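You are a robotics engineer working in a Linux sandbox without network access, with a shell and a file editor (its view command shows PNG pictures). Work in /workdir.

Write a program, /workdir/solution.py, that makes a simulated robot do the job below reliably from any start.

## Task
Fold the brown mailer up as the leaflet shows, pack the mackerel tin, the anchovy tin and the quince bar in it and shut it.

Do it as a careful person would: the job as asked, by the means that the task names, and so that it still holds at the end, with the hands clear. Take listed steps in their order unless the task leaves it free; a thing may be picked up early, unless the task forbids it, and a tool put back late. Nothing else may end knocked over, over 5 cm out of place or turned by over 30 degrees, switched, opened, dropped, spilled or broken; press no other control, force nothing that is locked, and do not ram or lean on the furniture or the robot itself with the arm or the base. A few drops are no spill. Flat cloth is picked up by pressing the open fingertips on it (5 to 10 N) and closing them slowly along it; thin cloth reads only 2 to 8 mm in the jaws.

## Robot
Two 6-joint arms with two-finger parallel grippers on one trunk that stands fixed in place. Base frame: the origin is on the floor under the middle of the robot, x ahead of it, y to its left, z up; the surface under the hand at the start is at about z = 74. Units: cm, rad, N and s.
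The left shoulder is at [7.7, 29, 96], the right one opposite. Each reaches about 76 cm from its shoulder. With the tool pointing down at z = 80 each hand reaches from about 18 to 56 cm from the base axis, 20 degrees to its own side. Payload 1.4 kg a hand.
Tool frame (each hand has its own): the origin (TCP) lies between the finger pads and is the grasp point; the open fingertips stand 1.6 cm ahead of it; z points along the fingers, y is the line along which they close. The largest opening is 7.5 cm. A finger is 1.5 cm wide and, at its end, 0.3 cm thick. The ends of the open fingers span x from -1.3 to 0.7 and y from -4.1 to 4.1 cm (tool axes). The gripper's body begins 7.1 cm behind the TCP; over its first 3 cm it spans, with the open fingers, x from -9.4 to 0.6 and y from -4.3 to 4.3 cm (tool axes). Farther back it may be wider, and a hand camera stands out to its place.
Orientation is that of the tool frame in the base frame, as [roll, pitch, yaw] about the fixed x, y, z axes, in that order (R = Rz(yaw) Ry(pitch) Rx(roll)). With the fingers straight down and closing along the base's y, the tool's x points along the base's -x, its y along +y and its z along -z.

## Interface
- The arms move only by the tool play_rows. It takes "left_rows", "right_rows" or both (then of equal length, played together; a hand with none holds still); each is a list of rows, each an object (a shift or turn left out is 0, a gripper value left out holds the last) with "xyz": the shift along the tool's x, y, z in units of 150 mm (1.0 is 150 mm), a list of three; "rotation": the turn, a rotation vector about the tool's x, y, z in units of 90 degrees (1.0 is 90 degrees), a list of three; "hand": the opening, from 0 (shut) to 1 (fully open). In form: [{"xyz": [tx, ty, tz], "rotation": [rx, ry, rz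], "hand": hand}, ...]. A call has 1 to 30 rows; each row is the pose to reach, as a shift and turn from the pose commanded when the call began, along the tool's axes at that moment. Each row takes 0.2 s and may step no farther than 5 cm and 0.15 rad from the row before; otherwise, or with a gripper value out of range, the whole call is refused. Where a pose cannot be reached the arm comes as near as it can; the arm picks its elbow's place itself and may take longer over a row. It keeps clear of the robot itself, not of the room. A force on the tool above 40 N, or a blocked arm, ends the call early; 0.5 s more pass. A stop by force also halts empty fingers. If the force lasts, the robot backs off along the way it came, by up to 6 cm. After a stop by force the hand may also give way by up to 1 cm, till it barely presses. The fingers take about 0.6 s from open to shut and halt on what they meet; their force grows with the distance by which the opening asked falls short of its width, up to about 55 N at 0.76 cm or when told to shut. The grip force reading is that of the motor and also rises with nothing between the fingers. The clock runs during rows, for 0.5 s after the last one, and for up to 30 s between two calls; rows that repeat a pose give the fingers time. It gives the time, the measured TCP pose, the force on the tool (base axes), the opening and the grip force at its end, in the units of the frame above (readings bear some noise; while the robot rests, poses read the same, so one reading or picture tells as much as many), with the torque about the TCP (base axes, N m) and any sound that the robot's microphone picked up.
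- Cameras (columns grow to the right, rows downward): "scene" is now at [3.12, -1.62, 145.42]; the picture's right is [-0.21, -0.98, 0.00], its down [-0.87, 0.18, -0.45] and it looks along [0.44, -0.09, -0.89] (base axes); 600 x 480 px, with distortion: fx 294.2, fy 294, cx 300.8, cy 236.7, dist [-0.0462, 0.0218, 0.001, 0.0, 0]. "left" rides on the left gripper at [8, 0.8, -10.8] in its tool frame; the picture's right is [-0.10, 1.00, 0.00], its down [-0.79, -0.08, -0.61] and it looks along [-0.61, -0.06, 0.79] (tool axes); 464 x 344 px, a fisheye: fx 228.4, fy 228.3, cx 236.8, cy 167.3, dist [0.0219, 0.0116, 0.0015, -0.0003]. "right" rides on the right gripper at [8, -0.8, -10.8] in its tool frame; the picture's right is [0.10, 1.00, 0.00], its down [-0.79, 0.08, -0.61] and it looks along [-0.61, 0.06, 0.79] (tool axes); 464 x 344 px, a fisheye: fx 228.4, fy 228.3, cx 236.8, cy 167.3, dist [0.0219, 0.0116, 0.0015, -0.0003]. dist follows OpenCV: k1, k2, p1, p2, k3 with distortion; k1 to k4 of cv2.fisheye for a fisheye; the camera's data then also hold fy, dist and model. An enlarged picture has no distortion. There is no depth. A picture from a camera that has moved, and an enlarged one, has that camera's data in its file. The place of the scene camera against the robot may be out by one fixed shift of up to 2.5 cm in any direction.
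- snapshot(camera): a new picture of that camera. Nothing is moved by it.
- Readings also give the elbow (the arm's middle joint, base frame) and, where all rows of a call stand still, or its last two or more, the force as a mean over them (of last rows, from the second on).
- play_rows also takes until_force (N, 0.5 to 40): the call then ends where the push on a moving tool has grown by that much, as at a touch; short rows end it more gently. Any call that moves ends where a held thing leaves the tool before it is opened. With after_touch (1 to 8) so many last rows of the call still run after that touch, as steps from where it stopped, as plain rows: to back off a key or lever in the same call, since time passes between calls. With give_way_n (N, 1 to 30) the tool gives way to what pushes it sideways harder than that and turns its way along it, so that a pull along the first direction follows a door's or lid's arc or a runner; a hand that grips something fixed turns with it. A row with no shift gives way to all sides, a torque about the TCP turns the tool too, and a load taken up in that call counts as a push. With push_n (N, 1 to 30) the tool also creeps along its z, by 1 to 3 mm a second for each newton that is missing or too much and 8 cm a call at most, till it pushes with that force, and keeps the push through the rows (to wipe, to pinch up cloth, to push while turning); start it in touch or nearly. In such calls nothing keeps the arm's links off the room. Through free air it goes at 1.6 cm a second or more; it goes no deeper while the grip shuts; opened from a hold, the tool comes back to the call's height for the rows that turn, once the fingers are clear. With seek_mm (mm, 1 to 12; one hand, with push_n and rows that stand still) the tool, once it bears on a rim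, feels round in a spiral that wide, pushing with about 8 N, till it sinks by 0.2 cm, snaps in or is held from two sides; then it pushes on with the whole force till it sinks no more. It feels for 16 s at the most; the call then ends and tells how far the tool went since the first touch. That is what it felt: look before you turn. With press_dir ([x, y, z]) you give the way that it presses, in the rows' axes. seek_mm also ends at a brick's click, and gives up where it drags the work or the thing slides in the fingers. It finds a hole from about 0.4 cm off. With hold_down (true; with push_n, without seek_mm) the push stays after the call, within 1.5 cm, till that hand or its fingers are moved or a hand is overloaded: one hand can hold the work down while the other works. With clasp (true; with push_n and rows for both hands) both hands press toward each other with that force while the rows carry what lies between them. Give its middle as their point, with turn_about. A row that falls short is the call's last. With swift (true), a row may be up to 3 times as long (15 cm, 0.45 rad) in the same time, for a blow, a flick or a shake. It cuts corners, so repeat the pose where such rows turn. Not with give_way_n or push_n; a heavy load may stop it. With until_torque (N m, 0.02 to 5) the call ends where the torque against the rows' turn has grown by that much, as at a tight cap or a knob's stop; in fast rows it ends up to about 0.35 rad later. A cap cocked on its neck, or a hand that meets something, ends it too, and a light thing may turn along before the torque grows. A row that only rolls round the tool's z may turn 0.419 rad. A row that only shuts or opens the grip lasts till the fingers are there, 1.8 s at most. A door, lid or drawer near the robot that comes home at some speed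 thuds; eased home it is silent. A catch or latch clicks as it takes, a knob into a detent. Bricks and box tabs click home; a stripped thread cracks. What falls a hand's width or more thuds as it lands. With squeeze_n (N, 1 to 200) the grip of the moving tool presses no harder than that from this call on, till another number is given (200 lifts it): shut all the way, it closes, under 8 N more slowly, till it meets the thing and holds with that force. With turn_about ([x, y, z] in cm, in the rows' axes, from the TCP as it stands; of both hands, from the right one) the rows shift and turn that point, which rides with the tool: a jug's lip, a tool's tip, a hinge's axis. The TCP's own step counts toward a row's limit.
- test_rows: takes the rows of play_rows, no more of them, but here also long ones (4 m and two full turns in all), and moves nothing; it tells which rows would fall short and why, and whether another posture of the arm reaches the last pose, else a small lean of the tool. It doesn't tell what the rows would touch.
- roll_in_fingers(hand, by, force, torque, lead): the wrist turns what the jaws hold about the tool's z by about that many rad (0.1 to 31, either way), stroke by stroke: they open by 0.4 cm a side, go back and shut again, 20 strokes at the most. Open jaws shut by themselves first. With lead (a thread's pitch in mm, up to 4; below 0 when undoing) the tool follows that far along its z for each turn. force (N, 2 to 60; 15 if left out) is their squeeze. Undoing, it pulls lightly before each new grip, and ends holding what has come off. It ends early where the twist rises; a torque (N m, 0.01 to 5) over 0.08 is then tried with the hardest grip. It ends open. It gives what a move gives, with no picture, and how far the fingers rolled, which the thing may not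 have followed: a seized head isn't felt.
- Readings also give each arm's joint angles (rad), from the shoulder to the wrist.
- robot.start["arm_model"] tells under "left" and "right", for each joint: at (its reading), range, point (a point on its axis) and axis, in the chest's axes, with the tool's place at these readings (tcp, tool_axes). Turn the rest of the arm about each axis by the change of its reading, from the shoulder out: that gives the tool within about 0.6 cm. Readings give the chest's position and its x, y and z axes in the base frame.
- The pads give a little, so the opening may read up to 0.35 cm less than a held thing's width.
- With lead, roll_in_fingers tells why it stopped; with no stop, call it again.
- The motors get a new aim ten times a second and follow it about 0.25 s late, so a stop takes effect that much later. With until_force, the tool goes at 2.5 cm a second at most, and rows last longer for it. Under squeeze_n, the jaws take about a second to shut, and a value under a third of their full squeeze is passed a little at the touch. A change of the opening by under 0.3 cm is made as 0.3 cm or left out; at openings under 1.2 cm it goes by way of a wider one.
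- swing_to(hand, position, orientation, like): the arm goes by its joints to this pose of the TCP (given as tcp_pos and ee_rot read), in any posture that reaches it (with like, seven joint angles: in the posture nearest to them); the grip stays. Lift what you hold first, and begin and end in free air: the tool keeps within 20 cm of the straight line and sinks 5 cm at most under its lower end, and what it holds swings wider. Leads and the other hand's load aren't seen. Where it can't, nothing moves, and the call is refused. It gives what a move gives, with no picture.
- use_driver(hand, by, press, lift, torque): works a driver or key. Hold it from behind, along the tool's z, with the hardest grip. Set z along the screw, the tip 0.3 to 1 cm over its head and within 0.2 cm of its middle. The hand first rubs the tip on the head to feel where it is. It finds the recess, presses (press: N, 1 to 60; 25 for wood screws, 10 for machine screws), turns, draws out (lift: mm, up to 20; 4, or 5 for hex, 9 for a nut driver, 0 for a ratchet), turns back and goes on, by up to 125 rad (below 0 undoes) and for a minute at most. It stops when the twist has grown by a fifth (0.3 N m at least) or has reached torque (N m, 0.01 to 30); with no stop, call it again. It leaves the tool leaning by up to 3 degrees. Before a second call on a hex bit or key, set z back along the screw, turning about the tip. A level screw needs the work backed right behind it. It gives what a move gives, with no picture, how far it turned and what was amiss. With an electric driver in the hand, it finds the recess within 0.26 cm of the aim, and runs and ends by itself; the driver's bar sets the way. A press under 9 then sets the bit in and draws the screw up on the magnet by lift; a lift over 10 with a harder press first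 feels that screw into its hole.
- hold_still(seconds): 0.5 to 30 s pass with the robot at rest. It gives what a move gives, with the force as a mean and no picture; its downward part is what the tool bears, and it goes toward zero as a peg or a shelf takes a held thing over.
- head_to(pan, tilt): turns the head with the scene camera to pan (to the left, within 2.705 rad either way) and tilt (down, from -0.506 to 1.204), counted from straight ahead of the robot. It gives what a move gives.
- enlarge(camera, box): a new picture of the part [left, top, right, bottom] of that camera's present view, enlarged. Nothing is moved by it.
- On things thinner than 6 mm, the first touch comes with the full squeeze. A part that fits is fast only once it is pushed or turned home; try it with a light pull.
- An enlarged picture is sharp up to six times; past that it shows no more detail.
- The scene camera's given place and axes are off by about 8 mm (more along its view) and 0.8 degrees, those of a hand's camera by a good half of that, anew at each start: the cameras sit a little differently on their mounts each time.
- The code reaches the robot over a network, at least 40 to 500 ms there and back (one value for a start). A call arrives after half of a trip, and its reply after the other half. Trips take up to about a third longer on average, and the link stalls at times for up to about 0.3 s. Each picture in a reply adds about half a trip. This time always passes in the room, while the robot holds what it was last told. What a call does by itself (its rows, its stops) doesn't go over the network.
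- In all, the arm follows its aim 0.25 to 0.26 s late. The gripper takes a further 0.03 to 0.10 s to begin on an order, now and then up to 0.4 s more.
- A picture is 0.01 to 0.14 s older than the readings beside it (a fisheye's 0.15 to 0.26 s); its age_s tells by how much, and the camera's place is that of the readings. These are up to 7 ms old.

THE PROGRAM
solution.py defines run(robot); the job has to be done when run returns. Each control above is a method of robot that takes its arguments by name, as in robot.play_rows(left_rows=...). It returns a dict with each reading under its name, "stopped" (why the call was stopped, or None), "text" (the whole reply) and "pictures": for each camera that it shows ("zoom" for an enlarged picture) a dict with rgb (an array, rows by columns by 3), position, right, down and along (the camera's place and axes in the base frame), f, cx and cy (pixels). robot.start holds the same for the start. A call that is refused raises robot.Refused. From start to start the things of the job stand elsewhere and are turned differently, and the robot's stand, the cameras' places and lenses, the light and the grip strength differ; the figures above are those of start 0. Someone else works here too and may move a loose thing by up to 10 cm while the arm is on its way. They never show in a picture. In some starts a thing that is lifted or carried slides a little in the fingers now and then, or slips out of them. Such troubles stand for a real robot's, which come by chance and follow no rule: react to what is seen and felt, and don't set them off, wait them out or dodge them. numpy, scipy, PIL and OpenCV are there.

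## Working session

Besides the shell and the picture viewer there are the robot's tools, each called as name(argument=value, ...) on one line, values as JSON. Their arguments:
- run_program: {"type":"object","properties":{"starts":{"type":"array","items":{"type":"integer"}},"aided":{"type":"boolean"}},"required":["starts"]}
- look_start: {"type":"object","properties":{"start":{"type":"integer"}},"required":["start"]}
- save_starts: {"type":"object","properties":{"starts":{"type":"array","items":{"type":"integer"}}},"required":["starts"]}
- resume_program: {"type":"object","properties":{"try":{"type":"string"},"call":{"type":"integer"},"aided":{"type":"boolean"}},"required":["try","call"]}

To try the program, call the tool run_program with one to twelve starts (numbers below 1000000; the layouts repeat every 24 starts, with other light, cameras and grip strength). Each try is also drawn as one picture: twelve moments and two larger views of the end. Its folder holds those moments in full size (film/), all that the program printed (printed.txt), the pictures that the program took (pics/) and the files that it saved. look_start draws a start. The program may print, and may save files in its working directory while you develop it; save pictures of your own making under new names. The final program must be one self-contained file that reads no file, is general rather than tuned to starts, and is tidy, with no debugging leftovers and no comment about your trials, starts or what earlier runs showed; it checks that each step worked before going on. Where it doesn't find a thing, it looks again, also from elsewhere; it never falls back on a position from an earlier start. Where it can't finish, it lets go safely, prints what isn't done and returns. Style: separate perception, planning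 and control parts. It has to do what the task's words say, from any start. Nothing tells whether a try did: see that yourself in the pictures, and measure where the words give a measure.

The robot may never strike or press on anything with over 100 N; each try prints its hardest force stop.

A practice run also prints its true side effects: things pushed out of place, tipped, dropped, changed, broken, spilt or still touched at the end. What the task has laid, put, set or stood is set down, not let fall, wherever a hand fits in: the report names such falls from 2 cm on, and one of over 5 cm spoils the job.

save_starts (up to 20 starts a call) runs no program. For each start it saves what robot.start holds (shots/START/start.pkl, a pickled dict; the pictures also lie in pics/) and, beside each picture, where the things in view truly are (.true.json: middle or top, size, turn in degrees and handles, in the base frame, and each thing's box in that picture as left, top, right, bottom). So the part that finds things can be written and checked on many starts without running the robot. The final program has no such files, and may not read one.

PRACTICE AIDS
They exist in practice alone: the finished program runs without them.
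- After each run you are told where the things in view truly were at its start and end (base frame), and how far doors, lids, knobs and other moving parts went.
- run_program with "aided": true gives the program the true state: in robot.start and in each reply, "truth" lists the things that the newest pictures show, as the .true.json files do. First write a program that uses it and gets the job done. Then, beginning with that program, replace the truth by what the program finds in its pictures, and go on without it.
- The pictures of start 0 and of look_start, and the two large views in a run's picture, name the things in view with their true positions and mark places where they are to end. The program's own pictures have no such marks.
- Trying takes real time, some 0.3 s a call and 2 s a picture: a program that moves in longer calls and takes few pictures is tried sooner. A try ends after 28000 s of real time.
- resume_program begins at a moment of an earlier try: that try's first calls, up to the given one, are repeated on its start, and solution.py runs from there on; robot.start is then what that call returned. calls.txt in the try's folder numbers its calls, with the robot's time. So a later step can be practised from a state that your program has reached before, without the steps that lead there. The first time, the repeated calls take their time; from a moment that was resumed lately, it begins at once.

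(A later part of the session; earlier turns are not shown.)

```bash
cd /workdir; cat dev/s1.py dev/s2.py dev/s3.py dev/e1.py
```

```text
SPOTS=np.array([(a*x,y) for a in(1,-1) for x,y in((7,-9.5),(12.5,-9.3),(12.5,9.3),(7.5,3.5),(7.5,-3.5),(13.5,3.5),(13.5,-3.5),(20.5,3),(20.5,-3),(7,9.5),(6.5,16),(6.5,22),(5,28))]+[(0,-9),(0,9.5),(0,19),(0,28)])
def wrap(a): return (a+180)%360-180
def reaching(h,p,least=12):
    """Orientation that leans toward the hand's shoulder as far as needed to reach p."""
    d=np.array([6,30*SIDE[h]])-p[:2]; hd=math.degrees(math.atan2(d[1],d[0]))
    return lean(float(np.clip((np.hypot(*d)-40)*2.2+least,least,42)),hd,hd)
def plan_stroke(pose,goal):
    d=1.35*np.array([goal[0]-pose[0],goal[1]-pose[1],wrap(goal[2]-pose[2])]); best=None
    for part in (1,.75,.5,.33,.2):
        if abs(d[2])*part>75: continue
        n=max(2,int(abs(d[2])*part/10)+1)
        boxes=[Box(None,pose=pose+d*part*t) for t in np.linspace(0,1,n)]
        ok={}
        for h in SIDE:
            ok[h]=[]
            for s in SPOTS:
                P=[b.P(*s,.3) for b in boxes]
                if all(p[0]>29 and p[1]*SIDE[h]>-8 and margin(h,p-reaching(h,p)@TIP,reaching(h,p))>.1 for p in P): ok[h].append(np.array(P))
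        for a in ok['left']:
            for b in ok['right']:
                if (a[:,1]-b[:,1]).min()<15: continue
                score=part*min(np.linalg.norm(a[0]-b[0]),34)**1.5
                if best is None or score>best[0]: best=(score,a,b,part)
    return best
def drag(A,goal):
    for k in range(8):
        B=Box(A); pose=B.pose
        if np.hypot(*(pose-goal)[:2])<1.5 and abs(wrap(pose[2]-goal[2]))<5: break
        _,a,b,part=plan_stroke(pose,goal); paths=dict(left=a,right=b); N=6
        up=np.array([0,0,1.])
        A.move(**{h:[Aim(P[0]+6*up,reaching(h,P[0]),g=0),Aim(P[0]+1.5*up,reaching(h,P[0]))] for h,P in paths.items()},step=4)
        A.move(**{h:Aim(P[0],reaching(h,P[0]),-N*up) for h,P in paths.items()},step=.8)
        go={}
        for h,P in paths.items():
            P=P+up*(A.tip(h)[2]-P[0,2]); V=np.gradient(P,axis=0); V/=np.maximum(np.linalg.norm(V,axis=1),.3)[:,None]
            go[h]=[Aim(p,reaching(h,p),N*(.4*v-up)) for p,v in zip(P,V)]
        A.move(**go,step=2)
        st(A,f'drag {part} sep {np.linalg.norm(a[0]-b[0]):.0f} '+vs(B.loc(a[0])[:2])+' '+vs(B.loc(b[0])[:2])+' lag '+' '.join(vs((A.tip(h)-go[h][-1].pt)[:2]) for h in SIDE))
        A.move(**{h:[Aim(A.tip(h),A.aim[h].R,-2*up),Aim(A.tip(h)+5*up,A.aim[h].R)] for h in SIDE},step=2)
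def press(A,B,h,XY,R,N=20,above=7):
    """Set the shut fingers on the card and hold it down; gives the aim for a sideways counter force."""
    A.move(**{h:[B.aim((*XY,above),R,g=0),B.aim((*XY,2),R)]},step=4)
    A.move(**{h:B.aim((*XY,.5),R,(0,0,-5))},step=.7); p=B.at(A,h)
    hold=lambda fx=0,fy=0,R=R:B.aim(p,R,(fx,fy,-N))
    A.move(**{h:hold()},step=.8)
    return hold
def lift_off(A,h,up=6):
    a=A.aim[h]; p=A.tip(h,a.off); A.move(**{h:[a.but(pt=p,F=(0,0,-2)),a.but(pt=p+[0,0,1],F=(0,0,0)),a.but(pt=p-up*a.R[:,2],F=(0,0,0))]},step=2)

class Plane:
    """Upright plane in the mailer frame: u runs outward along heading `out`, at the sideways offset of `origin`."""
    def __init__(s,B,origin,out,xdir):
        s.B,s.o,s.out,s.xdir=B,np.array([*origin,0.]),out,xdir; s.e=np.array([*cs(out),0]); s.up=np.array([0,0,1.])
    def aim(s,u,z,tl,F=(0,0),g=None,off=TIP,skew=0,turn=0):
        k=skew*np.sign(cs(s.xdir-s.out)[1])
        R=rot(np.cross(s.up,s.e),math.radians(turn))@RZ(12*k)@rot(s.e,math.radians(-8*k))@lean(tl,s.out,s.xdir)
        return s.B.aim(s.o+u*s.e+z*s.up,R,F[0]*s.e+F[1]*s.up,g,off)
    def outer(s,g): return (0,(3.75*g+.1)*np.sign(cs(s.xdir-s.out)[1]),1.6)
    def inner(s,g): return (0,-s.outer(g)[1],1.6)
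    def at(s,A,h):
        p=s.B.at(A,h)-s.o; return p@s.e,p[2]
def edge_lift(A,h,V,length,top,N=8,T=1.5,skew=1,dbg=0):
    f=lambda u,z,F=(0,0),a=0:V.aim(u,z,10,F,1,V.outer(1),skew,a)
    o='left' if h=='right' else 'right'; held=A.aim[o]; brace=lambda n:held.but(F=V.B.R@(n*V.e-22*V.up))
    A.move(**{h:[f(length+2.5,6),f(length+1.4,1.2)]},step=4)
    A.move(**{h:f(length+1.4,0,(0,-4)),o:brace(0)},step=1); z0=V.at(A,h)[1]
    A.move(**{h:f(length,z0,(-N-1,-3)),o:brace(.5*N)},step=.7); r,z1=V.at(A,h); u0=r-length
    def arc(a,N,T,dr=0):
        c,s=cs(a); return f(u0+(length+dr)*c,z0+(length+dr)*s,(-N*c-T*s,-N*s+T*c),a*.25)
    As=[0,20/length,48/length,*np.linspace(95/length,top,8)]
    for part in ([As[:4]]+[[a] for a in As[4:]] if dbg else [As]):
        A.move(**{h:[arc(a,N,T) for a in part]},step=3); u,z=V.at(A,h)
        st(A,f'lift u0 {u0:.1f} z{z0:.1f},{z1:.1f} end r{math.hypot(u-u0,z-z0):.1f} a{math.degrees(math.atan2(z-z0,u-u0)):.0f}/{part[-1]:.0f}',[h])
    A.move(**{h:[arc(top,0,0),arc(top,0,0,2.5)],o:brace(0)},step=1.5); st(A,'rel')
def front_wall(A,skip=0):
    B=Box(A); h,o='left','right'; X=2.5
    if not skip: hold=press(A,B,o,(X,9.5),lean(25,90,0),N=22); edge_lift(A,h,Plane(B,(X,6.4),-90,0),19.06,54); ck(A,'lift')
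    V=Plane(B,(X,-6.4),-90,0); low=lambda g:(0,3.75*g+.1,1.6)
    f=lambda u,z,g=1:V.aim(u,z,45,g=g,off=low(g))
    A.move(**{h:[f(11,9),f(8,1.2),f(5.5,1.2),f(3.2,3)]},step=3); st(A,'under',[h])
    lift_off(A,o); st(A,'free',[h])
    A.move(**{h:[f(3.2,3,g) for g in (.8,.6,.4,.2,0)]},hold=4,squeeze_n=200); st(A,'pinched',[h])
    A.move(**{o:Aim([28,-30,92],lean(0,0,180))},step=4)
    def arc(a,r=3.5,N=0,g=None,shift=0):
        c,s=cs(a); r+=2; return V.aim(r*c+shift,.15+r*s,90-a,(0,-N),g,(0,0,-.4))
    A.move(**{h:[arc(a) for a in (45,60,75,90)]+[arc(100,N=3,shift=1)]}); st(A,100,[h])
    A.move(**{h:[arc(80),arc(58),arc(58,g=.25),arc(58,g=.25),arc(58,3),arc(58,3,g=0)]},hold=3); st(A,'regrip',[h])
    A.move(**{h:[arc(a,3,N=2,shift=max(0,a-80)*.12) for a in (75,90,105,120,138)]}); st(A,138,[h])
    for a,N in ((145,12),(150,18),(154,23)):
        A.move(**{h:arc(a,3,N=N,shift=7)},step=.7,hold=1); st(A,a,[h])
    A.move(**{h:[arc(140,3,2,shift=7)]+[arc(a,3,shift=(a-80)*.12) for a in (120,100)]+[arc(85,3,2)]}); st(A,'back')
def back_wall(A):
    B=Box(A); h,o='right','left'; X=1.5
    V=Plane(B,(X,6.4),90,0); Ro=lean(35,-90,0)
    def arc(a,r,T=0,N=0):
        c,s=cs(a); return V.aim(r*c+.4*s,.15+r*s-.2*c,np.interp(a,[90,150],[45,8]),(-T*s,T*c-N),0)
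    A.move(**{h:[V.aim(28,7,45,g=0),V.aim(27,1,45),V.aim(23,1,45),arc(14,21)]},step=3); st(A,'under')
    a=A.aim[o].but(F=(0,0,0)); A.move(**{o:[a]+[a.but(g=.3)]*3+[a.but(pt=a.pt+[0,0,5.5])]}); st(A,'rel')
    hold=press(A,B,o,(X,-2.5),lean(5,-90,0),N=20,above=8.5); st(A,'held')
    A.move(**{o:hold(R=Ro)},step=3); st(A,'leant'); B=Box(A); V=Plane(B,(X,6.4),90,0)
    A.move(**{h:[arc(a,21,.5) for a in range(25,80,10)]},step=3); st(A,'75',[h]); snap(A)
    A.move(**{h:[arc(80,15,1),arc(85,9,2),arc(90,5.2,3),arc(105,5.2,4),arc(120,5.2,4),arc(135,5.2,5),arc(138,5.2,5,5)]},step=2); st(A,'138',[h])
    A.move(**{o:[hold(R=Ro).but(F=(0,0,0)),B.aim((X,-3,1.5),Ro),B.aim((X,-6.5,7.5),Ro),B.aim((X,-21,8),Ro)]},step=3); st(A,'away',[h])
    for a,N in ((145,10),(155,12),(165,14)):
        A.move(**{h:[arc(a,5.2,4,N)]},step=.6,hold=2); st(A,a,[h])
    A.move(**{h:[arc(a,5.2,T) for a,T in ((150,3),(135,2),(120,1),(100,0),(80,0))]},step=1.5); st(A,'rel')
    A.move(**{h:[V.aim(12,8,45),V.aim(22,16,20)]},step=4)
def front_press(A):
    B=Box(A); h,o='right','left'
    press(A,B,o,(-7,2.5),RX(10)@lean(22,180,-165),N=15,above=11); st(A,'held'); B=Box(A)
    def arc(a,r=5.2,T=0,N=0):
        c,s=cs(a); return B.aim((6,-6.4-r*c-.4*s,.15+r*s-.2*c),RY(10)@lean(np.interp(a,[50,130],[22,10]),-90,0),(0,T*s,T*c-N),0)
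    A.move(**{h:[arc(55,11),arc(40,7.5),arc(35,6)]},step=3)
    A.move(**{h:[arc(a,T=t) for a,t in ((60,1),(80,2),(100,3),(120,4),(135,4))]},step=1.5); st(A,135,[h])
    for a,N in ((145,10),(155,12),(165,14)):
        A.move(**{h:[arc(a,5.2,4,N)]},step=.6,hold=2); st(A,a,[h])
    A.move(**{h:[arc(a,5.2,T) for a,T in ((150,3),(135,2),(120,1),(100,0),(80,0))]+[arc(80,10)]},step=1.5); st(A,'rel')
def pinch_front(A,h,xdir,X):
    B=Box(A); V=Plane(B,(X,-6.4),-90,xdir); a0=A.T['front wall']['now']
    def arc(a,r,F=0,g=None):
        c,s=cs(a); return V.aim(r*c,.15+r*s,90-a,(0,-F),g)
    A.move(**{h:[arc(a0,12,g=.5),arc(a0,8),arc(a0,4)]},step=3,turn=.14)
    A.move(**{h:[arc(a0,4,g=0)]},hold=4,squeeze_n=200); st(A,'pinched',[h]); A.move(**{h:[arc(a,4) for a in np.linspace(a0,85,3)]})
    return B,V,arc,a0
def carry(A,h,B,goal,keep=False):
    a=A.aim[h]; pt=B.loc(a.pt); R=B.R.T@a.R; d=np.array([goal[0]-B.pose[0],goal[1]-B.pose[1],wrap(goal[2]-B.yaw)])
    A.move(**{h:[Box(None,pose=B.pose+d*t).aim(pt+[0,0,.2],R) for t in np.linspace(0,1,7)]},step=2,turn=.1)
    if keep: return A.move(**{h:A.aim[h].but(F=(0,0,-3))})
    a=A.aim[h]; A.move(**{h:[a.but(g=.7)]*3+[a.but(pt=a.pt-8*a.R[:,2])]}); st(A,'carried')
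def turn_box(A):
    h='left'; B,V,arc,a0=pinch_front(A,h,0,2.5)
    snap(A); carry(A,h,Box(A),(39,3,-120)); snap(A)
    A.move(left=Aim([30,33,92],lean(0,0,180)),step=4)
    h='right'; A.move(right=Aim([30,-20,90],lean(0,0,-120)),step=4); B,V,arc,a0=pinch_front(A,h,0,3); carry(A,h,B,(39,0,-90))
    A.move(right=Aim([30,-25,92],lean(0,0,180)),step=4); snap(A); st(A,'turned'); zoom(A,Box(A).P(0,0,5),90)
def ear(A,m,end,top=175):
    B=Box(A,m); h=B.Rt
    def f(e,z=2.6,r=4.2,T=0,g=0):
        c,s=cs(e); d=np.array([c,-end*s,0]); out=np.array([s,end*c,0])
        p=np.array([10,6.6*end,z])+r*d+.5*out; I=lambda *v:np.interp(e,[0,45,110,170],v)
        R=lean(I(35,35,27,27),I(0,-15,-65,-90),I(260,240,215,205)) if end>0 else lean(I(15,18,20,14),I(0,-20,-45,0),I(195,210,215,190))
        return B.aim(p,R,-T*out,g)
    a=f(-55); A.move(**{h:[f(0,12,9),a.but(pt=a.pt-7*a.R[:,2],g=0),a]},step=3,turn=.14); st(A,'behind')
    A.move(**{h:[f(e,T=1.5) for e in np.linspace(-25,top,11)]},step=2); st(A,'ear',[h])
    A.move(**{h:[f(e) for e in (150,125,100,75)]+[f(60,8,7)]},step=2.5); st(A,'rel')
def ears(A,m):
    B=Box(A,m); o=B.L
    hold=press(A,B,o,(-4.5,-1.5),RX(20)@lean(15,180,-100),N=15,above=11); snap(A); st(A,'held')
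    ear(A,m,1); ear(A,m,-1)
def square_up(A,m):
    B=Box(A,m); h=B.Rt; R=lean(45,0,-60); f=lambda X,Y,z,F=0:B.aim((X,Y,z),R,(0,F,0),0)
    A.move(**{h:[f(19,0,14),f(19,13,14),f(12,13,13),f(12,6,13,-1)]},step=2.5); st(A,'back',[h])
    A.move(**{h:[f(12,9,13),f(19,9,14),f(17,-4,12)]},step=2.5); st(A,'rel'); R=lean(10,-70,-20)
    A.move(**{h:[f(7,-10.5,10),f(7,-10.5,4.5),f(7,-6.5,4.5,1.5)]},step=2.5); st(A,'front',[h])
    A.move(**{h:[f(7,-9,4.5),f(9,-9,11)]},step=2.5); st(A,'rel')
def pre_lift(A,m):
    B=Box(A,m); h=B.Rt; V=Plane(B,(10.33,0),0,-90)
    A.move(**{h:V.aim(12,11,10)},step=4,turn=.14)
    edge_lift(A,h,Plane(B,(16.9,0),0,-90),6.6,85,N=9,T=2.8)
def stroke_ear(A,m,end,stay=False):
    B=Box(A,m); h=B.Rt; R=lean(45,0,180); wall=A.T['back wall' if end>0 else 'front wall']['now']
    def f(a,N=0,T=0,up=0):
        c,s=cs(a); Y=6.4+5.9*c-3.3*s; w=min(7.5,Y+.3)
        return B.aim((10.6,end*(Y-w/2-.2),5.9*s+3.3*c+up),R,(0,-end*T,-N),w/7.5,(-2.7,0,-.55))
    A.move(**{h:[f(wall,up=4),f(wall,up=1.5)]},step=3,turn=.14,hold=1)
    A.move(**{h:[f(wall,4)]},step=.6); st(A,'on',[h])
    A.move(**{h:[f(a,5,1) for a in np.linspace(wall,95,7)[1:]]},step=2); st(A,'down',[h])
    if stay: A.move(**{h:f(93,14,1)},step=.6); st(A,'stay',[h])
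    else: A.move(**{h:[f(85,up=.5),f(80,up=4)]},step=1.5); st(A,'up')
def side_wall(A,m):
    B=Box(A,m); h=B.Rt; V=Plane(B,(10.33,0),0,-90)
    def arc(a,b,r=3.9,g=None,T=0):
        c,s=cs(a); c2,s2=cs(b); return V.aim(6.95*c+r*c2,.15+6.95*s+r*s2,90-b,(-T*s,T*c),g)
    A.move(**{h:[V.aim(15,11,30,g=.55),arc(0,45,9),arc(0,45)]},step=3); st(A,'under',[h])
    A.move(**{h:[arc(0,45,g=0)]},hold=4,squeeze_n=200); st(A,'pinch',[h])
    A.move(**{h:[arc(a,b,T=2) for a,b in ((0,60),(15,70),(30,80),(45,90))]},step=1.5); st(A,'half',[h])
    A.move(**{h:[arc(a,b,T=2) for a,b in ((60,90),(75,92),(92,95))]},step=1.5); st(A,'up',[h])
    A.move(**{h:[arc(75,90),arc(60,85),arc(50,80),arc(50,80,g=.4),arc(50,80,g=.4),arc(50,80,9)]},step=2); st(A,'rel'); snap(A)
    def push(a,b,tl,T=1.5,r=4.2):
        c,s=cs(a); c2,s2=cs(b); return V.aim(6.95*c+r*c2+.4*s2,.15+6.95*s+r*s2-.4*c2,tl,(-T*s2,T*c2),0)
    A.move(**{h:[V.aim(11,13,20,g=0),push(35,60,35,0),push(50,80,30),push(70,112,25),push(90,142,20)]},step=2); st(A,'push',[h])
def roll(A,m):
    B=Box(A,m); h=B.Rt
    def f(phi,w,tl,T=2.5,r=4.6):
        c,s=cs(phi); d=np.array([-s,0,c]); out=np.array([c,0,s])
        p=np.array([10.33-.67*min(1,phi/150),-.2,6.9])+r*d+.3*out
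        return B.aim(p,RY(tl)@lean(20,-90,-90),-T*out,w/7.5,(0,w/2+.1,1.6))
    for k,path in enumerate(([(60,3,15,2.5,4.3),(75,5,10),(90,6.5,5)],[(105,6.2,0),(120,5.6,0)],[(135,4.7,0),(150,3.5,0)],[(165,2.2,0),(180,1,0,0)],[(180,.5,0,0)])):
        A.move(**{h:[f(*v) for v in path]},step=.7,hold=1); st(A,path[-1][0],[h])
    a=A.aim[h]; a=a.but(pt=a.p,off=(0,0,0),F=(0,0,0),g=.45); A.move(**{h:[a]*3+[a.but(pt=a.pt+[0,0,9])]}); st(A,'rel')
def side_aim(B,X,z,tl,F=(0,0),g=None,off=TIP,Y=-1,back=20):
    return B.aim((X,Y,z),RY(tl)@lean(back,-90,-90),(F[0],0,F[1]),g,off)
def pre_roll(A,m):
    B=Box(A,m); h=B.Rt
    def f(a,T=0,N=0,r=4.6):
        c,s=cs(a); return side_aim(B,17+r*c+.45*s,.15+r*s-.2*c+.6*max(0,a-90)/90,np.interp(a,[30,150],[45,10]),(-T*s,T*c-N),0,back=np.interp(a,[30,90],[0,20]))
    A.move(**{h:[side_aim(B,27,7,30,g=0,back=0),side_aim(B,25,1,45,back=0),side_aim(B,22.5,1,45,back=0)]},step=3); st(A,'under',[h])
    A.move(**{h:[f(30,1),f(60,2),f(80,2),f(100,3,1),f(120,3,2),f(140,3,2),f(160,3,2),f(180,3,3),f(180,3,8)]},step=1.5); st(A,'over',[h])
    A.move(**{h:[f(a) for a in (150,120,90,60)]+[side_aim(B,21,10,15)]},step=2); st(A,'rel')
def raise_side(A,m):
    B=Box(A,m); h=B.Rt
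    def arc(a,b,r=3.2,g=None,T=0):
        c,s=cs(a); c2,s2=cs(b); return side_aim(B,10.33+6.95*c+r*c2,.15+6.95*s+r*s2,90-b,(-T*s,T*c),g)
    A.move(**{h:[arc(0,90,9,g=.6),arc(0,90,8),arc(0,90)]},step=2); st(A,'astride',[h])
    A.move(**{h:[arc(0,90,g=0)]},hold=4,squeeze_n=200); st(A,'pinch',[h])
    A.move(**{h:[arc(a,b,T=3) for a,b in ((15,95),(30,102),(45,108),(60,112))]},step=1.5); st(A,'up',[h])
    A.move(**{h:[arc(45,112),arc(25,112),arc(25,112,g=.5),arc(25,112,g=.5),arc(25,105,9)]},step=2); st(A,'rel')
def fork(A,m):
    B=Box(A,m); h=B.Rt
    def up(o,tl,r=5.2,T=0,w=7.5):
        c,s=cs(o)
        return side_aim(B,10.33+r*c+.15*s,.15+r*s-.15*c,tl,(-T*s,T*c),w/7.5,(0,-w/2,1.6),Y=np.interp(o,[30,70],[-1,1.5]),back=np.interp(o,[30,70],[10,32]))
    def f(beta,b=4):
        c,s=cs(beta); tl=30*(180-beta)/90; cl,sl=cs(tl); w=(b*s+.3+.6*(beta-90)/90)/cl
        return side_aim(B,10.48,7.1+b*c-w*sl,tl,(-2,-1),w/7.5,(0,-w/2,1.6),Y=1.5,back=32)
    A.move(**{h:[up(35,30,13),up(18,55,11),up(9,58,5.5)]},step=2.5); st(A,'forked',[h])
    A.move(**{h:[up(30,56,T=1),up(50,54,T=1.5),up(70,52,T=2.5),up(90,50,T=3)]},step=1.2); st(A,'upright',[h])
    A.move(**{h:[up(90,42,T=3,w=6)]},step=1.2); st(A,'near',[h])
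    for part in ((90,105,120),(135,150),(160,170)):
        A.move(**{h:[f(b) for b in part]},step=.5,turn=.05,hold=1); st(A,part[-1],[h])
    a=side_aim(B,10,3,0,g=0,Y=1.5,back=32); A.move(**{h:[a]*4}); st(A,'shut',[h])

def let_go(A,h):
    a=A.aim[h]; A.move(**{h:[a,a.but(g=.45),a.but(),a.but(),a.but(pt=a.pt-8*a.R[:,2])]}); st(A,'rel')
def hold_outer(A,m):
    B=Box(A,m); return press(A,B,B.L,(14.3,-1),RY(-35)@lean(20,-90,-90),N=24,above=10)
def top_crease(A,m,S=11):
    B=Box(A,m); h,o=B.Rt,B.L; held=A.aim[o]
    def arc(b,T=0,g=None,r=2.3):
        c,s=cs(b-20); return side_aim(B,17,.3,90-b,(-T*s,T*c),g,(0,0,1.6+r),back=np.interp(b,[45,90],[0,20]))
    brace=lambda b,T:held.but(F=B.R@np.array([T*cs(b-20)[1]*.7,0,-26]))
    A.move(**{h:[side_aim(B,26,10,30,g=.55,back=0),arc(45,r=7.5),arc(45)]},step=3); st(A,'astride',[h])
    A.move(**{h:[arc(45,g=0)]},hold=4,squeeze_n=200); st(A,'pinch',[h])
    for b,T in ((45,S/2),(45,S),(60,S),(75,S),(90,S)):
        A.move(**{h:arc(b,T),o:brace(b,T)},step=1.2); st(A,b,[h,o]); print(gaps(A))
    A.move(**{h:arc(70),o:brace(0,0)},step=1.2); st(A,'eased',[h]); let_go(A,h)
def run(robot):
    A=Arms(robot); park(A); B=Box(A)
    A.move(left=Aim([30,25,92],lean(0,0,-150)),right=Aim([30,-35,92],lean(0,0,180)),step=4)
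    hold_outer(A,1); snap(A); st(A,'held')
    pre_lift(A,1); snap(A)
    ck(A,'pre'); top_crease(A,1); ck(A,'top')
```

```bash
cd /workdir; cat dev/model.py dev/sim.py tmp/t1.py tmp/t2.py
```

```text
TABLE, CARD = 74.0, 0.3

def mailer_panels():
    """name: (parent, a point of the crease, the crease's axis, outline), all on the flat blank."""
    def both(half): return half + [(-x, y) for x, y in half[::-1]]
    panels = {
        'base': (None, (0, 0), (1, 0), both([(10.33, -6.4), (10.33, 6.4)])),
        'front': ('base', (0, -6.4), (-1, 0), both([(10, -12.66), (10, -6.4)])),
        'back': ('base', (0, 6.4), (1, 0), both([(10, 6.4), (10, 12.69)])),
        'lid': ('back', (0, 12.69), (1, 0), both([(9.2, 12.69), (9.2, 25.13)])),
        'flap': ('lid', (0, 25.13), (1, 0), both([(8.8, 25.13), (8.8, 29.2), (8.3, 30.5), (7, 31)])),
    }
    ear = [(10, 6.75), (15.95, 6.75), (15.95, 11), (13.4, 12.3), (10, 12.5)]
    wing = [(9.2, 13), (11.3, 13.5), (13.05, 14.7), (14.25, 16.5), (14.65, 18.6), (14.65, 22.8), (9.2, 24.7)]
    for side, m in (('right', 1), ('left', -1)):
        for name, parent, outline in (
                ('front ear', 'front', [(x, -y) for x, y in ear[::-1]]), ('back ear', 'back', ear), ('wing', 'lid', wing),
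                ('outer', 'base', [(10.33, -6.55), (16.63, -6.55), (16.63, 6.55), (10.33, 6.55)]),
                ('top', side + ' outer', [(16.63, -6.55), (17.3, -6.55), (17.3, 6.55), (16.63, 6.55)]),
                ('inner', side + ' top', [(17.3, -6.15), (23.5, -5.85), (23.5, 5.85), (17.3, 6.15)])):
            panels[f'{side} {name}'] = (parent, (m * outline[0][0], 0), (0, -m), [(m * x, y) for x, y in outline[::m]])
    return panels
PANELS = mailer_panels()
"""Local MuJoCo copy of the cell (approximate). Robot(seed,pose,angles) emulates the robot interface."""
import sys,math,json,copy,numpy as np,mujoco,cv2
from scipy.spatial import ConvexHull
exec(open('/workdir/dev/kin.py').read()); exec(open('/workdir/dev/model.py').read())
TRUE={'front':'front wall','back':'back wall','lid':'lid','flap':'tuck flap'}
for s_ in('left','right'): TRUE.update({s_+' front ear':s_+' front ear',s_+' back ear':s_+' back ear',s_+' wing':s_+' lid wing',s_+' outer':s_+' outer wall',s_+' top':s_+' wall top',s_+' inner':s_+' inner wall'})
ITEMS={'mackerel tin':((10,5.4,2),.13,(40,140,60)),'anchovy tin':((10,4.6,1.8),.07,(200,50,40)),'quince bar':((9.6,4.4,1.8),.09,(220,190,40))}
def v(a,k=.01): return ' '.join(f'{x*k:.6g}' for x in np.ravel(a))
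def layout(n):
    out={}
    for cam in('scene','left','right'):
        d=json.load(open(f'/workdir/shots/{n%24}/pics/000_{cam}.true.json')); 
        for t in (d if isinstance(d,list) else d['things']):
            if t['name'] in ITEMS or t['name']=='brown mailer': out[t['name']]=(*t['centre'][:2],t['yaw'])
    for k,p in (('mackerel tin',(60,45,20)),('anchovy tin',(40,48,70)),('quince bar',(45,-45,0))): out.setdefault(k,p)
    return out
def collision_outline(n):
    o=np.array(PANELS[n][3],float)
    if n.endswith(('outer','top')): o[:,1]=np.clip(o[:,1],-6.55,6.55)
    if n.endswith('ear'): o[:,1]=np.sign(o[:,1])*np.maximum(abs(o[:,1]),6.75)
    if n.endswith('outer'): o[:,0]=np.sign(o[:,0])*np.where(abs(o[:,0])<11,10.16,abs(o[:,0])-.1)
    if n.endswith('inner'): o[:,0]=np.sign(o[:,0])*np.clip(abs(o[:,0]),17.4,23.42)
    if n=='base': o[:,0]=np.clip(o[:,0],-9.9,9.9)
    if n in('front','back'): o[:,1]=np.sign(o[:,1])*np.minimum(abs(o[:,1]),12.6)
    return o
def build(rng,mu):
    assets=[]; act=[]
    def mesh(name,pts): assets.append(f'<mesh name="{name}" vertex="{v(pts)}"/>'); return f'type="mesh" mesh="{name}" name="{name}"'
    def panel(n):
        par,pt,ax,_=PANELS[n]; o=collision_outline(n)-pt; pp=PANELS[par][1] if par else (0,0)
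        j='<freejoint name="box"/>' if not par else f'<joint name="{n}" axis="{ax[0]} {ax[1]} 0" armature="3e-5" damping="{.00025*hinge_len(n)}" solreffriction=".004 1" solimpfriction=".999 .9999 .001" range="-175 178" solreflimit=".004 1" solimplimit=".99 .999 .001"/>'
        g=mesh(n,[(x,y,z) for x,y in o for z in(-.149,.149)])
        return f'<body name="{n}" pos="{v([pt[0]-pp[0],pt[1]-pp[1],0])}">{j}<geom {g} density="170" friction=".45" rgba=".8 .63 .42 1"/>'+''.join(panel(c) for c in PANELS if PANELS[c][0]==n)+'</body>'
    def arm(h):
        s=SIDE[h]; c=2 if s>0 else 4; G=f'contype="{c}" conaffinity="1" rgba=".3 .3 .32 1"'; fr=np.array([.5,1,1,.09,.09,.09])*rng.uniform(.8,1.25,6)
        J=lambda i,ax,ref=0:f'<joint name="{h}{i}" axis="{v(ax,1)}" ref="{ref}" armature="{.03 if i<3 else .003}" damping="{5 if i<3 else .7}" frictionloss="{fr[i]}" solreffriction=".004 1" solimpfriction=".999 .9999 .001"/>'
        for i in range(6): act.append(f'<position name="{h}{i}" joint="{h}{i}" kp="{80 if i<3 else 10}"/>')
        F=''
        for k in(1,-1):
            tip=[(.5,0,1.6),(-.6,0,1.6),(.5,.25,1.6),(-.6,.25,1.6),(.6,0,-1.4),(-3.5,0,-1.4),(.6,.75,-1.4),(-3.5,.5,-1.4)]
            mid=[(.6,0,-1.4),(-3.5,0,-1.4),(.6,.75,-1.4),(-3.5,.5,-1.4),(.6,0.1,-5.6),(.6,2.3,-5.6),(-7.5,.1,-5.6),(-7.5,1.6,-5.6)]
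            F+=f'<body name="{h}f{k}" gravcomp="1"><joint name="{h}f{k}" type="slide" axis="0 {k} 0" range="0 .0376" armature="1" damping="150"/>'
            for nm,P in(('tip',tip),('mid',mid)): F+=f'<geom {mesh(f"{h} {nm}{k}",np.array(P)*[1,k,1])} {G} mass=".02" friction="{mu}" priority="1"/>'
            F+=f'<geom name="{h} root{k}" type="box" pos="{v([-4.35,k*1.25,-6.35])}" size="{v([4.95,1.15,.75])}" {G} mass=".02"/></body>'
        act.append(f'<position name="{h}g" joint="{h}f1" kp="29000" forcerange="-110 110"/>')
        return f'''<body pos="{v([6,30*s,96])}" gravcomp="1">{J(0,[0,0,-s])}<geom size=".03" mass=".5" contype="0" conaffinity="0" group="3"/>
<body pos=".02 0 0" gravcomp="1">{J(1,[0,1,0])}<geom name="{h} upper" type="capsule" fromto="0 0 0 0 0 .264" size=".03" mass="1.2" {G}/>
<body pos="0 0 .264" gravcomp="1">{J(2,[0,1,0])}<geom name="{h} fore" type="capsule" fromto="-.06 0 .025 -.06 0 .215" size=".033" mass="1" {G}/>
<body pos="{v([-FORE*math.sin(FORE_BEND),0,FORE*math.cos(FORE_BEND)])}" gravcomp="1">{J(3,[0,1,0])}<geom name="{h} wrist" size=".045" mass=".3" {G}/><geom name="{h} link" type="capsule" fromto="-.029 0 0 -.041 0 .074" size=".028" mass=".1" {G}/><geom name="{h} knob" type="capsule" fromto="-.009 0 .087 -.069 0 .087" size=".031" mass=".1" {G}/>
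<body pos="0 0 {WRIST/100}" gravcomp="1">{J(4,[-s,0,0],90)}<geom size=".02" mass=".3" contype="0" conaffinity="0" group="3"/>
<body gravcomp="1">{J(5,[0,0,-s])}<geom size=".02" mass=".1" contype="0" conaffinity="0" group="3"/><body name="{h}" pos="{v([CRANK,0,HAND])}" quat="1 0 0 .001" gravcomp="1">
<geom name="{h} body" type="box" pos="{v([-4.4,0,-8.15])}" size="{v([4.7,4.3,1.05])}" mass=".2" {G}/><geom name="{h} motor" type="cylinder" fromto="{v([-4.4,0,-9.2,-4.4,0,-18])}" size=".029" mass=".3" {G}/>
<geom name="{h} cam" type="box" pos="{v([8,.8*s,-10.8])}" size=".012 .012 .012" mass=".02" {G}/><geom name="{h} stalk" type="capsule" fromto="{v([8,.8*s,-10.8,-1,0,-11.3])}" size=".007" mass=".02" {G}/>{F}'''+'</body>'*7
    W=panel('base')+arm('left')+arm('right')
    for n,(sz,m,col) in ITEMS.items(): W+=f'<body name="{n}"><freejoint name="{n}"/><geom name="{n}" type="box" size="{v(sz,.005)}" mass="{m}" friction=".45" rgba="{v(col,1/255)} 1"/></body>'
    return f'''<mujoco><option timestep=".002" integrator="implicitfast" cone="elliptic" impratio="10"><flag multiccd="enable"/></option>
<default><geom solref=".004 1" solimp=".99 .999 .0003"/></default><asset>{''.join(assets)}</asset><worldbody>
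<geom name="table" type="plane" pos="0 0 .74" size="2 2 .1" friction=".5" group="3"/><geom name="plate" type="box" pos="0 0 .87" size=".208 .5 .004" group="3"/>{W}</worldbody>
<equality>{''.join(f'<joint joint1="{h}f1" joint2="{h}f-1" solref=".004 1" solimp=".99 .999 .001"/>' for h in SIDE)}</equality><actuator>{''.join(act)}</actuator></mujoco>'''
def hinge_len(n): return 20 if n in('front','back') else 18 if n in('lid','flap') else 5.8 if n.endswith('ear') else 11.7 if n.endswith('wing') else 17 if n.endswith('top') else 12.8
class Robot:
    local=True; gap=.5
    class Refused(Exception): pass
    def __init__(s,seed=0,pose=None,bent={},err=1.,items=None,latched=()):
        rng=s.rng=np.random.default_rng(seed); s.mu=rng.uniform(.6,.9) if err else .7
        s.m=m=mujoco.MjModel.from_xml_string(build(rng,s.mu)); s.d=d=mujoco.MjData(m); s.err={}
        for h in SIDE:
            e=rng.normal(0,.2,3)*err; r=unit(rng.normal(size=3))*math.radians(rng.uniform(2,5))*err; s.err[h]=(e,r)
            m.body(h).pos[:]+=e/100; m.body(h).quat[:]=np.roll(Rot.from_rotvec(r).as_quat(),1)
        L=layout(seed); L.update(items or {})
        if pose is not None: L['brown mailer']=pose
        for n,p in L.items():
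            a=math.radians(p[2])/2; d.joint('box' if n=='brown mailer' else n).qpos[:]=[p[0]/100,p[1]/100,.74+(ITEMS[n][0][2]/200 if n in ITEMS else .0015),math.cos(a),0,0,math.sin(a)]
        s.N=list(TRUE); s.ji=np.array([m.joint(n).id for n in s.N]); s.qi=m.jnt_qposadr[s.ji]; s.di=m.jnt_dofadr[s.ji]
        s.len=np.array([hinge_len(n) for n in s.N])*(rng.uniform(.8,1.25) if err else 1)
        s.keep=np.array([.58 if PANELS[n][2][0] else .52 for n in s.N])+(rng.uniform(-.02,.02) if err else 0)
        s.hi=np.zeros(len(s.N)); s.lo=s.hi.copy(); s.set=s.hi.copy(); s.latched=set(latched); s.sound=''
        for n,(top,now) in bent.items(): i=s.N.index(n); s.hi[i]=max(top,0); s.lo[i]=min(top,0); s.set[i]=np.sign(top)*s.keep[i]*(abs(top)-11); d.qpos[s.qi[i]]=math.radians(now)
        s.qa={h:np.array([m.joint(f'{h}{i}').qposadr[0] for i in range(6)]) for h in SIDE}; s.ca={h:m.actuator(h+'0').id for h in SIDE}
        s.cmd={h:(np.array([28,32*SIDE[h],97.]),frame([0,0,-1],[-1,0,0])) for h in SIDE}; s.q={h:ik(h,*s.cmd[h]) for h in SIDE}; s.g={h:1. for h in SIDE}
        for h in SIDE:
            d.qpos[s.qa[h]]=s.q[h]; d.ctrl[s.ca[h]+6]=.0375
            for k in(1,-1): d.joint(f'{h}f{k}').qpos=.0375
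        s.hits={}; s.frames=[]; s.worst=0; s.run(.5); s.start=s.reply()
    def creases(s):
        m=s.m; a=np.degrees(s.d.qpos[s.qi]); s.hi=np.maximum(s.hi,a); s.lo=np.minimum(s.lo,a)
        top=np.maximum(np.maximum(s.hi,-s.lo),11); el=top-s.keep*(top-11); s.set=np.clip(s.set,a-el,a+el)
        M=s.len*(1.+.3*np.exp(-(top-11)/25))/100; k=M/np.radians(el); ref=s.set.copy()
        for h in SIDE:
            i=[s.N.index(f'{h} {p}') for p in('outer','top','inner')]
            if h not in s.latched and abs(a[i[0]]-90)<5 and a[i[1]]>70 and abs(a[i].sum()-270)<5: s.latched.add(h); s.sound='heard: a click'
            if h in s.latched: k[i]=3; ref[i]=90
        m.jnt_stiffness[s.ji]=k; m.qpos_spring[s.qi]=np.radians(ref); m.dof_frictionloss[s.di]=s.len*.0011
    def force(s,h):
        q=s.d.qpos[s.qa[h]]; J=lever(h,q,fk(h,q)[0])/100; A=np.hstack([J,chain(h,q)[0]])
        return -np.linalg.solve(A,np.array([80,80,80,10,10,10])*(s.d.ctrl[s.ca[h]:s.ca[h]+6]-q)-np.array([5,5,5,.7,.7,.7])*s.d.qvel[s.m.jnt_dofadr[[s.m.joint(f'{h}{i}').id for i in range(6)]]])[:3]
    def run(s,T,to={},g={}):
        n=max(1,round(T/.02)); q0=dict(s.q); d=s.d
        s.g.update(g)
        for i in range(1,n+1):
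            for h in SIDE:
                c=s.ca[h]; d.ctrl[c:c+6]=q0[h]+(to.get(h,q0[h])-q0[h])*i/n; d.ctrl[c+6]+=min(.00125,max(-.00125,(s.g[h]*.0375 if s.g[h]>0 else -.003)-d.ctrl[c+6]))
            s.creases(); mujoco.mj_step(s.m,d,10)
        s.q.update(to); f=np.zeros(6); now={}
        for i,c in enumerate(d.contact):
            a,b=s.m.geom(c.geom1),s.m.geom(c.geom2)
            if a.name=='table' and b.contype[0]==1: continue
            mujoco.mj_contactForce(s.m,d,i,f); k=tuple(x.name for x in sorted((a,b),key=lambda x:-x.contype[0])); now[k]=now.get(k,0)+f[0]
        s.now=now
        for k,x in now.items(): s.hits[k]=max(s.hits.get(k,0),x)
    def angles(s): return dict(zip(s.N,np.degrees(s.d.qpos[s.qi])))
    def place(s,n):
        b=s.d.body(n); return b.xpos*100,b.xmat.reshape(3,3).copy()
    def reply(s,text='',stopped=None):
        r={'text':text+'\n'+s.sound,'stopped':stopped,'clock':s.d.time,'truth':[],'pictures':{'scene':dict(position=np.array([3,0,145.]),along=np.array([.44,0,-.89]),right=np.array([0,-1,0]),down=np.array([-.89,0,-.44]),f=294,cx=300,cy=240)}}; s.sound=''
        for n in ['base',*ITEMS]:
            p,R=s.place(n); r['truth'].append({'name':'brown mailer' if n=='base' else n,'centre':list(p),'yaw':math.degrees(math.atan2(R[1,0],R[0,0])),'tilt':round(math.degrees(math.acos(min(1,R[2,2]))))})
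        r['truth']+=[{'name':TRUE[n],'now':a} for n,a in s.angles().items()]
        for h in SIDE:
            p,R=fk(h,s.d.qpos[s.qa[h]]); r[h+'_tcp_pos']=list(p); r[h+'_ee_rot']=list(Rot.from_matrix(R).as_euler('xyz')); r[h+'_force']=list(s.force(h))
            r[h+'_grip_width']=round(max(0,s.d.joint(h+'f1').qpos[0]*200-.03),2); r[h+'_grasp_force']=abs(s.d.actuator(h+'g').force[0])/2
        return r
    def play_rows(s,squeeze_n=None,**k):
        rows={h:k[h+'_rows'] for h in SIDE if h+'_rows' in k}; p0=dict(s.cmd); text=''; plan=[]; g=dict(s.g); cmd=dict(s.cmd)
        for i in range(len(next(iter(rows.values())))):
            to={}; new=dict(cmd); why=''
            for h,w in rows.items():
                p,R=p0[h]; w=w[i]; new[h]=(p+R@np.array(w['xyz'])*15,R@Rot.from_rotvec(np.array(w['rotation'])*np.pi/2).as_matrix()); g[h]=w.get('hand',g[h])
                b=rows[h][i-1] if i else {'xyz':[0]*3,'rotation':[0]*3}
                if np.linalg.norm(np.subtract(w['xyz'],b['xyz']))*15>5 or (Rot.from_rotvec(np.array(b['rotation'])*np.pi/2).inv()*Rot.from_rotvec(np.array(w['rotation'])*np.pi/2)).magnitude()>.15 or not 0<=g[h]<=1: raise s.Refused(f'row {i} too long')
                to[h]=ik(h,*new[h])
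                if to[h] is None or (to[h]<Q_LO-.01).any() or (to[h]>Q_HI+.01).any(): why=f'{h} hand out of reach row {i} {new[h][0].round(1)} {None if to[h] is None else to[h].round(2)}'
            if not why:
                sp=[arm_spheres(h,*new[h],g[h]) for h in SIDE]
                if arm_gap(*sp)<s.gap: why=f'hand out of reach row {i}: would meet the other arm'
                if min(map(plate_gap,sp))<.5: why=f'hand out of reach row {i}: would meet the plate'
            if why: text=text or why; to={}
            else: cmd=new
            plan.append((to,dict(g),cmd))
        for h in rows:
            if squeeze_n: s.m.actuator(h+'g').forcerange[:]=(-2*min(55,squeeze_n),110)
        for to,g,cmd in plan:
            still=all(abs(q-s.q[h]).max()<1e-6 for h,q in to.items()); dg=max(abs(g[h]-s.g[h]) for h in SIDE)
            s.run(max(.2,.6*dg+.1) if still else .2,to,g); s.cmd=cmd; f=max(np.linalg.norm(s.force(h)) for h in rows); s.worst=max(s.worst,f)
            if f>40: s.run(.5); return s.reply(text,f'force {f:.0f}')
        s.run(.3); return s.reply(text)
    def swing_to(s,hand,position,orientation,**k):
        c=(np.array(position),Rot.from_euler('xyz',orientation).as_matrix()); q=ik(hand,*c)
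        if q is None: raise s.Refused('swing')
        s.run(2,{hand:q}); s.cmd[hand]=c; s.run(.3); return s.reply()
    def hold_still(s,seconds): s.run(seconds); return s.reply()
    def snapshot(s,**k): return s.reply()
    enlarge=head_to=snapshot
    def touched(s,least=.3,now=False):
        H=s.now if now else s.hits; sh=lambda n:n.replace('left ','l.').replace('right ','r.')
        t=' '.join(f'{sh(a)}>{sh(b)}:{f:.0f}' for (a,b),f in H.items() if f>least and (now or (s.m.geom(a).contype[0]>1 and 'tip' not in a))); s.hits={}; return t
    def view(s,tag='',az=200,el=35,at=None,scale=9,size=(400,320)):
        m,d=s.m,s.d; at=s.place('base')[0]+[0,0,6] if at is None else np.array(at,float); az,el=math.radians(az),math.radians(el)
        w=np.array([math.cos(az)*math.cos(el),math.sin(az)*math.cos(el),math.sin(el)]); r=np.array([-math.sin(az),math.cos(az),0]); C=np.array([r,-np.cross(w,r),w])
        im=np.full((size[1],size[0],3),225,np.uint8); Z=np.full(im.shape[:2],-1e9); ID=np.zeros(im.shape[:2],np.int16); light=unit([.3,-.5,.8])
        for i in range(m.ngeom):
            if m.geom_group[i]==3 or m.geom(i).name.endswith(('upper','fore')): continue
            t,z=m.geom_type[i],m.geom_size[i]; ring=np.array([(math.cos(a),math.sin(a),0) for a in np.arange(10)*math.pi/5])
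            if t==7: k=m.geom_dataid[i]; P=m.mesh_vert[m.mesh_vertadr[k]:][:m.mesh_vertnum[k]]
            elif t==6: P=np.array([(a,b,c) for a in(1,-1) for b in(1,-1) for c in(1,-1)])*z
            elif t==5: P=np.vstack([ring*z[0]+[0,0,k*z[1]] for k in(1,-1)])
            else: P=np.vstack([ring*z[0]*c+[0,0,k*((z[1] if t==3 else 0)+z[0]*e)] for k in(1,-1) for c,e in((1,.01),(.7,.7),(.1,1))])
            P=((P@d.geom_xmat[i].reshape(3,3).T+d.geom_xpos[i])*100-at)@C.T*scale+[size[0]/2,size[1]/2,0]; H=ConvexHull(P)
            for f,e in zip(H.simplices,H.equations):
                if e[2]<.02: continue
                k=np.zeros(Z.shape,np.uint8); cv2.fillConvexPoly(k,(P[f,:2]*16).astype(np.int32),1,shift=4); y,x=np.nonzero(k)
                zz=np.clip(-(e[0]*x+e[1]*y+e[3])/e[2],P[f,2].min(),P[f,2].max()); o=zz>Z[y,x]; y,x=y[o],x[o]; Z[y,x]=zz[o]; ID[y,x]=i; im[y,x]=np.clip(m.geom_rgba[i,:3]*(190+110*(e[:3]@light)),0,255)
        im[1:,1:][(ID[1:,1:]!=ID[:-1,1:])|(ID[1:,1:]!=ID[1:,:-1])]=30
        cv2.putText(im,str(tag),(3,14),0,.5,(0,0,200)); s.frames.append(im)
    def film(s,path='/workdir/tmp/m.png',cols=4):
        F=s.frames+[s.frames[0]*0]*(-len(s.frames)%cols); cv2.imwrite(path,np.vstack([np.hstack(F[i:i+cols]) for i in range(0,len(F),cols)])[...,::-1])
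import sys,time; sys.path[:0]=['/workdir','/workdir/dev']
import sim,solution; from solution import *
b={'front':(160,86),'back':(160,84)}; b.update({f'{s} {e} ear':(165,86) for s in SIDE for e in('front','back')})
b['right inner']=(155,85); b['right outer']=(55,23)
r=sim.Robot(int(sys.argv[1]),(39,0,-90),b,err=int(sys.argv[2]),items={'mackerel tin':(33,46,0),'anchovy tin':(45,48,0),'quince bar':(38,-42,0)}); A=Arms(r); r.gap=-1; t=time.time()
snap(A); press(A,Box(A),'left',(-4.5,-1.5),RX(20)@lean(15,180,-100),N=22,above=11); fork(A,1)
FILM.update(az=180,el=30,scale=9,size=(330,280),at=(38,-9,79))
def st2(A,tag,h=()):
    st(A,tag,h)
    if tag in ('on',28): print('     ',r.touched(now=True))
solution.st=st2
try: seat(A,1)
except Exception as e: print(repr(e))
r.film(cols=5)
import sys,time; sys.path[:0]=['/workdir','/workdir/dev']
import sim; from solution import *
r=sim.Robot(int(sys.argv[1]),err=0); FILM.update(az=200,el=20,scale=7,size=(330,280))
try: run(r)
except Exception as e: print(repr(e))
r.film(cols=6)
```

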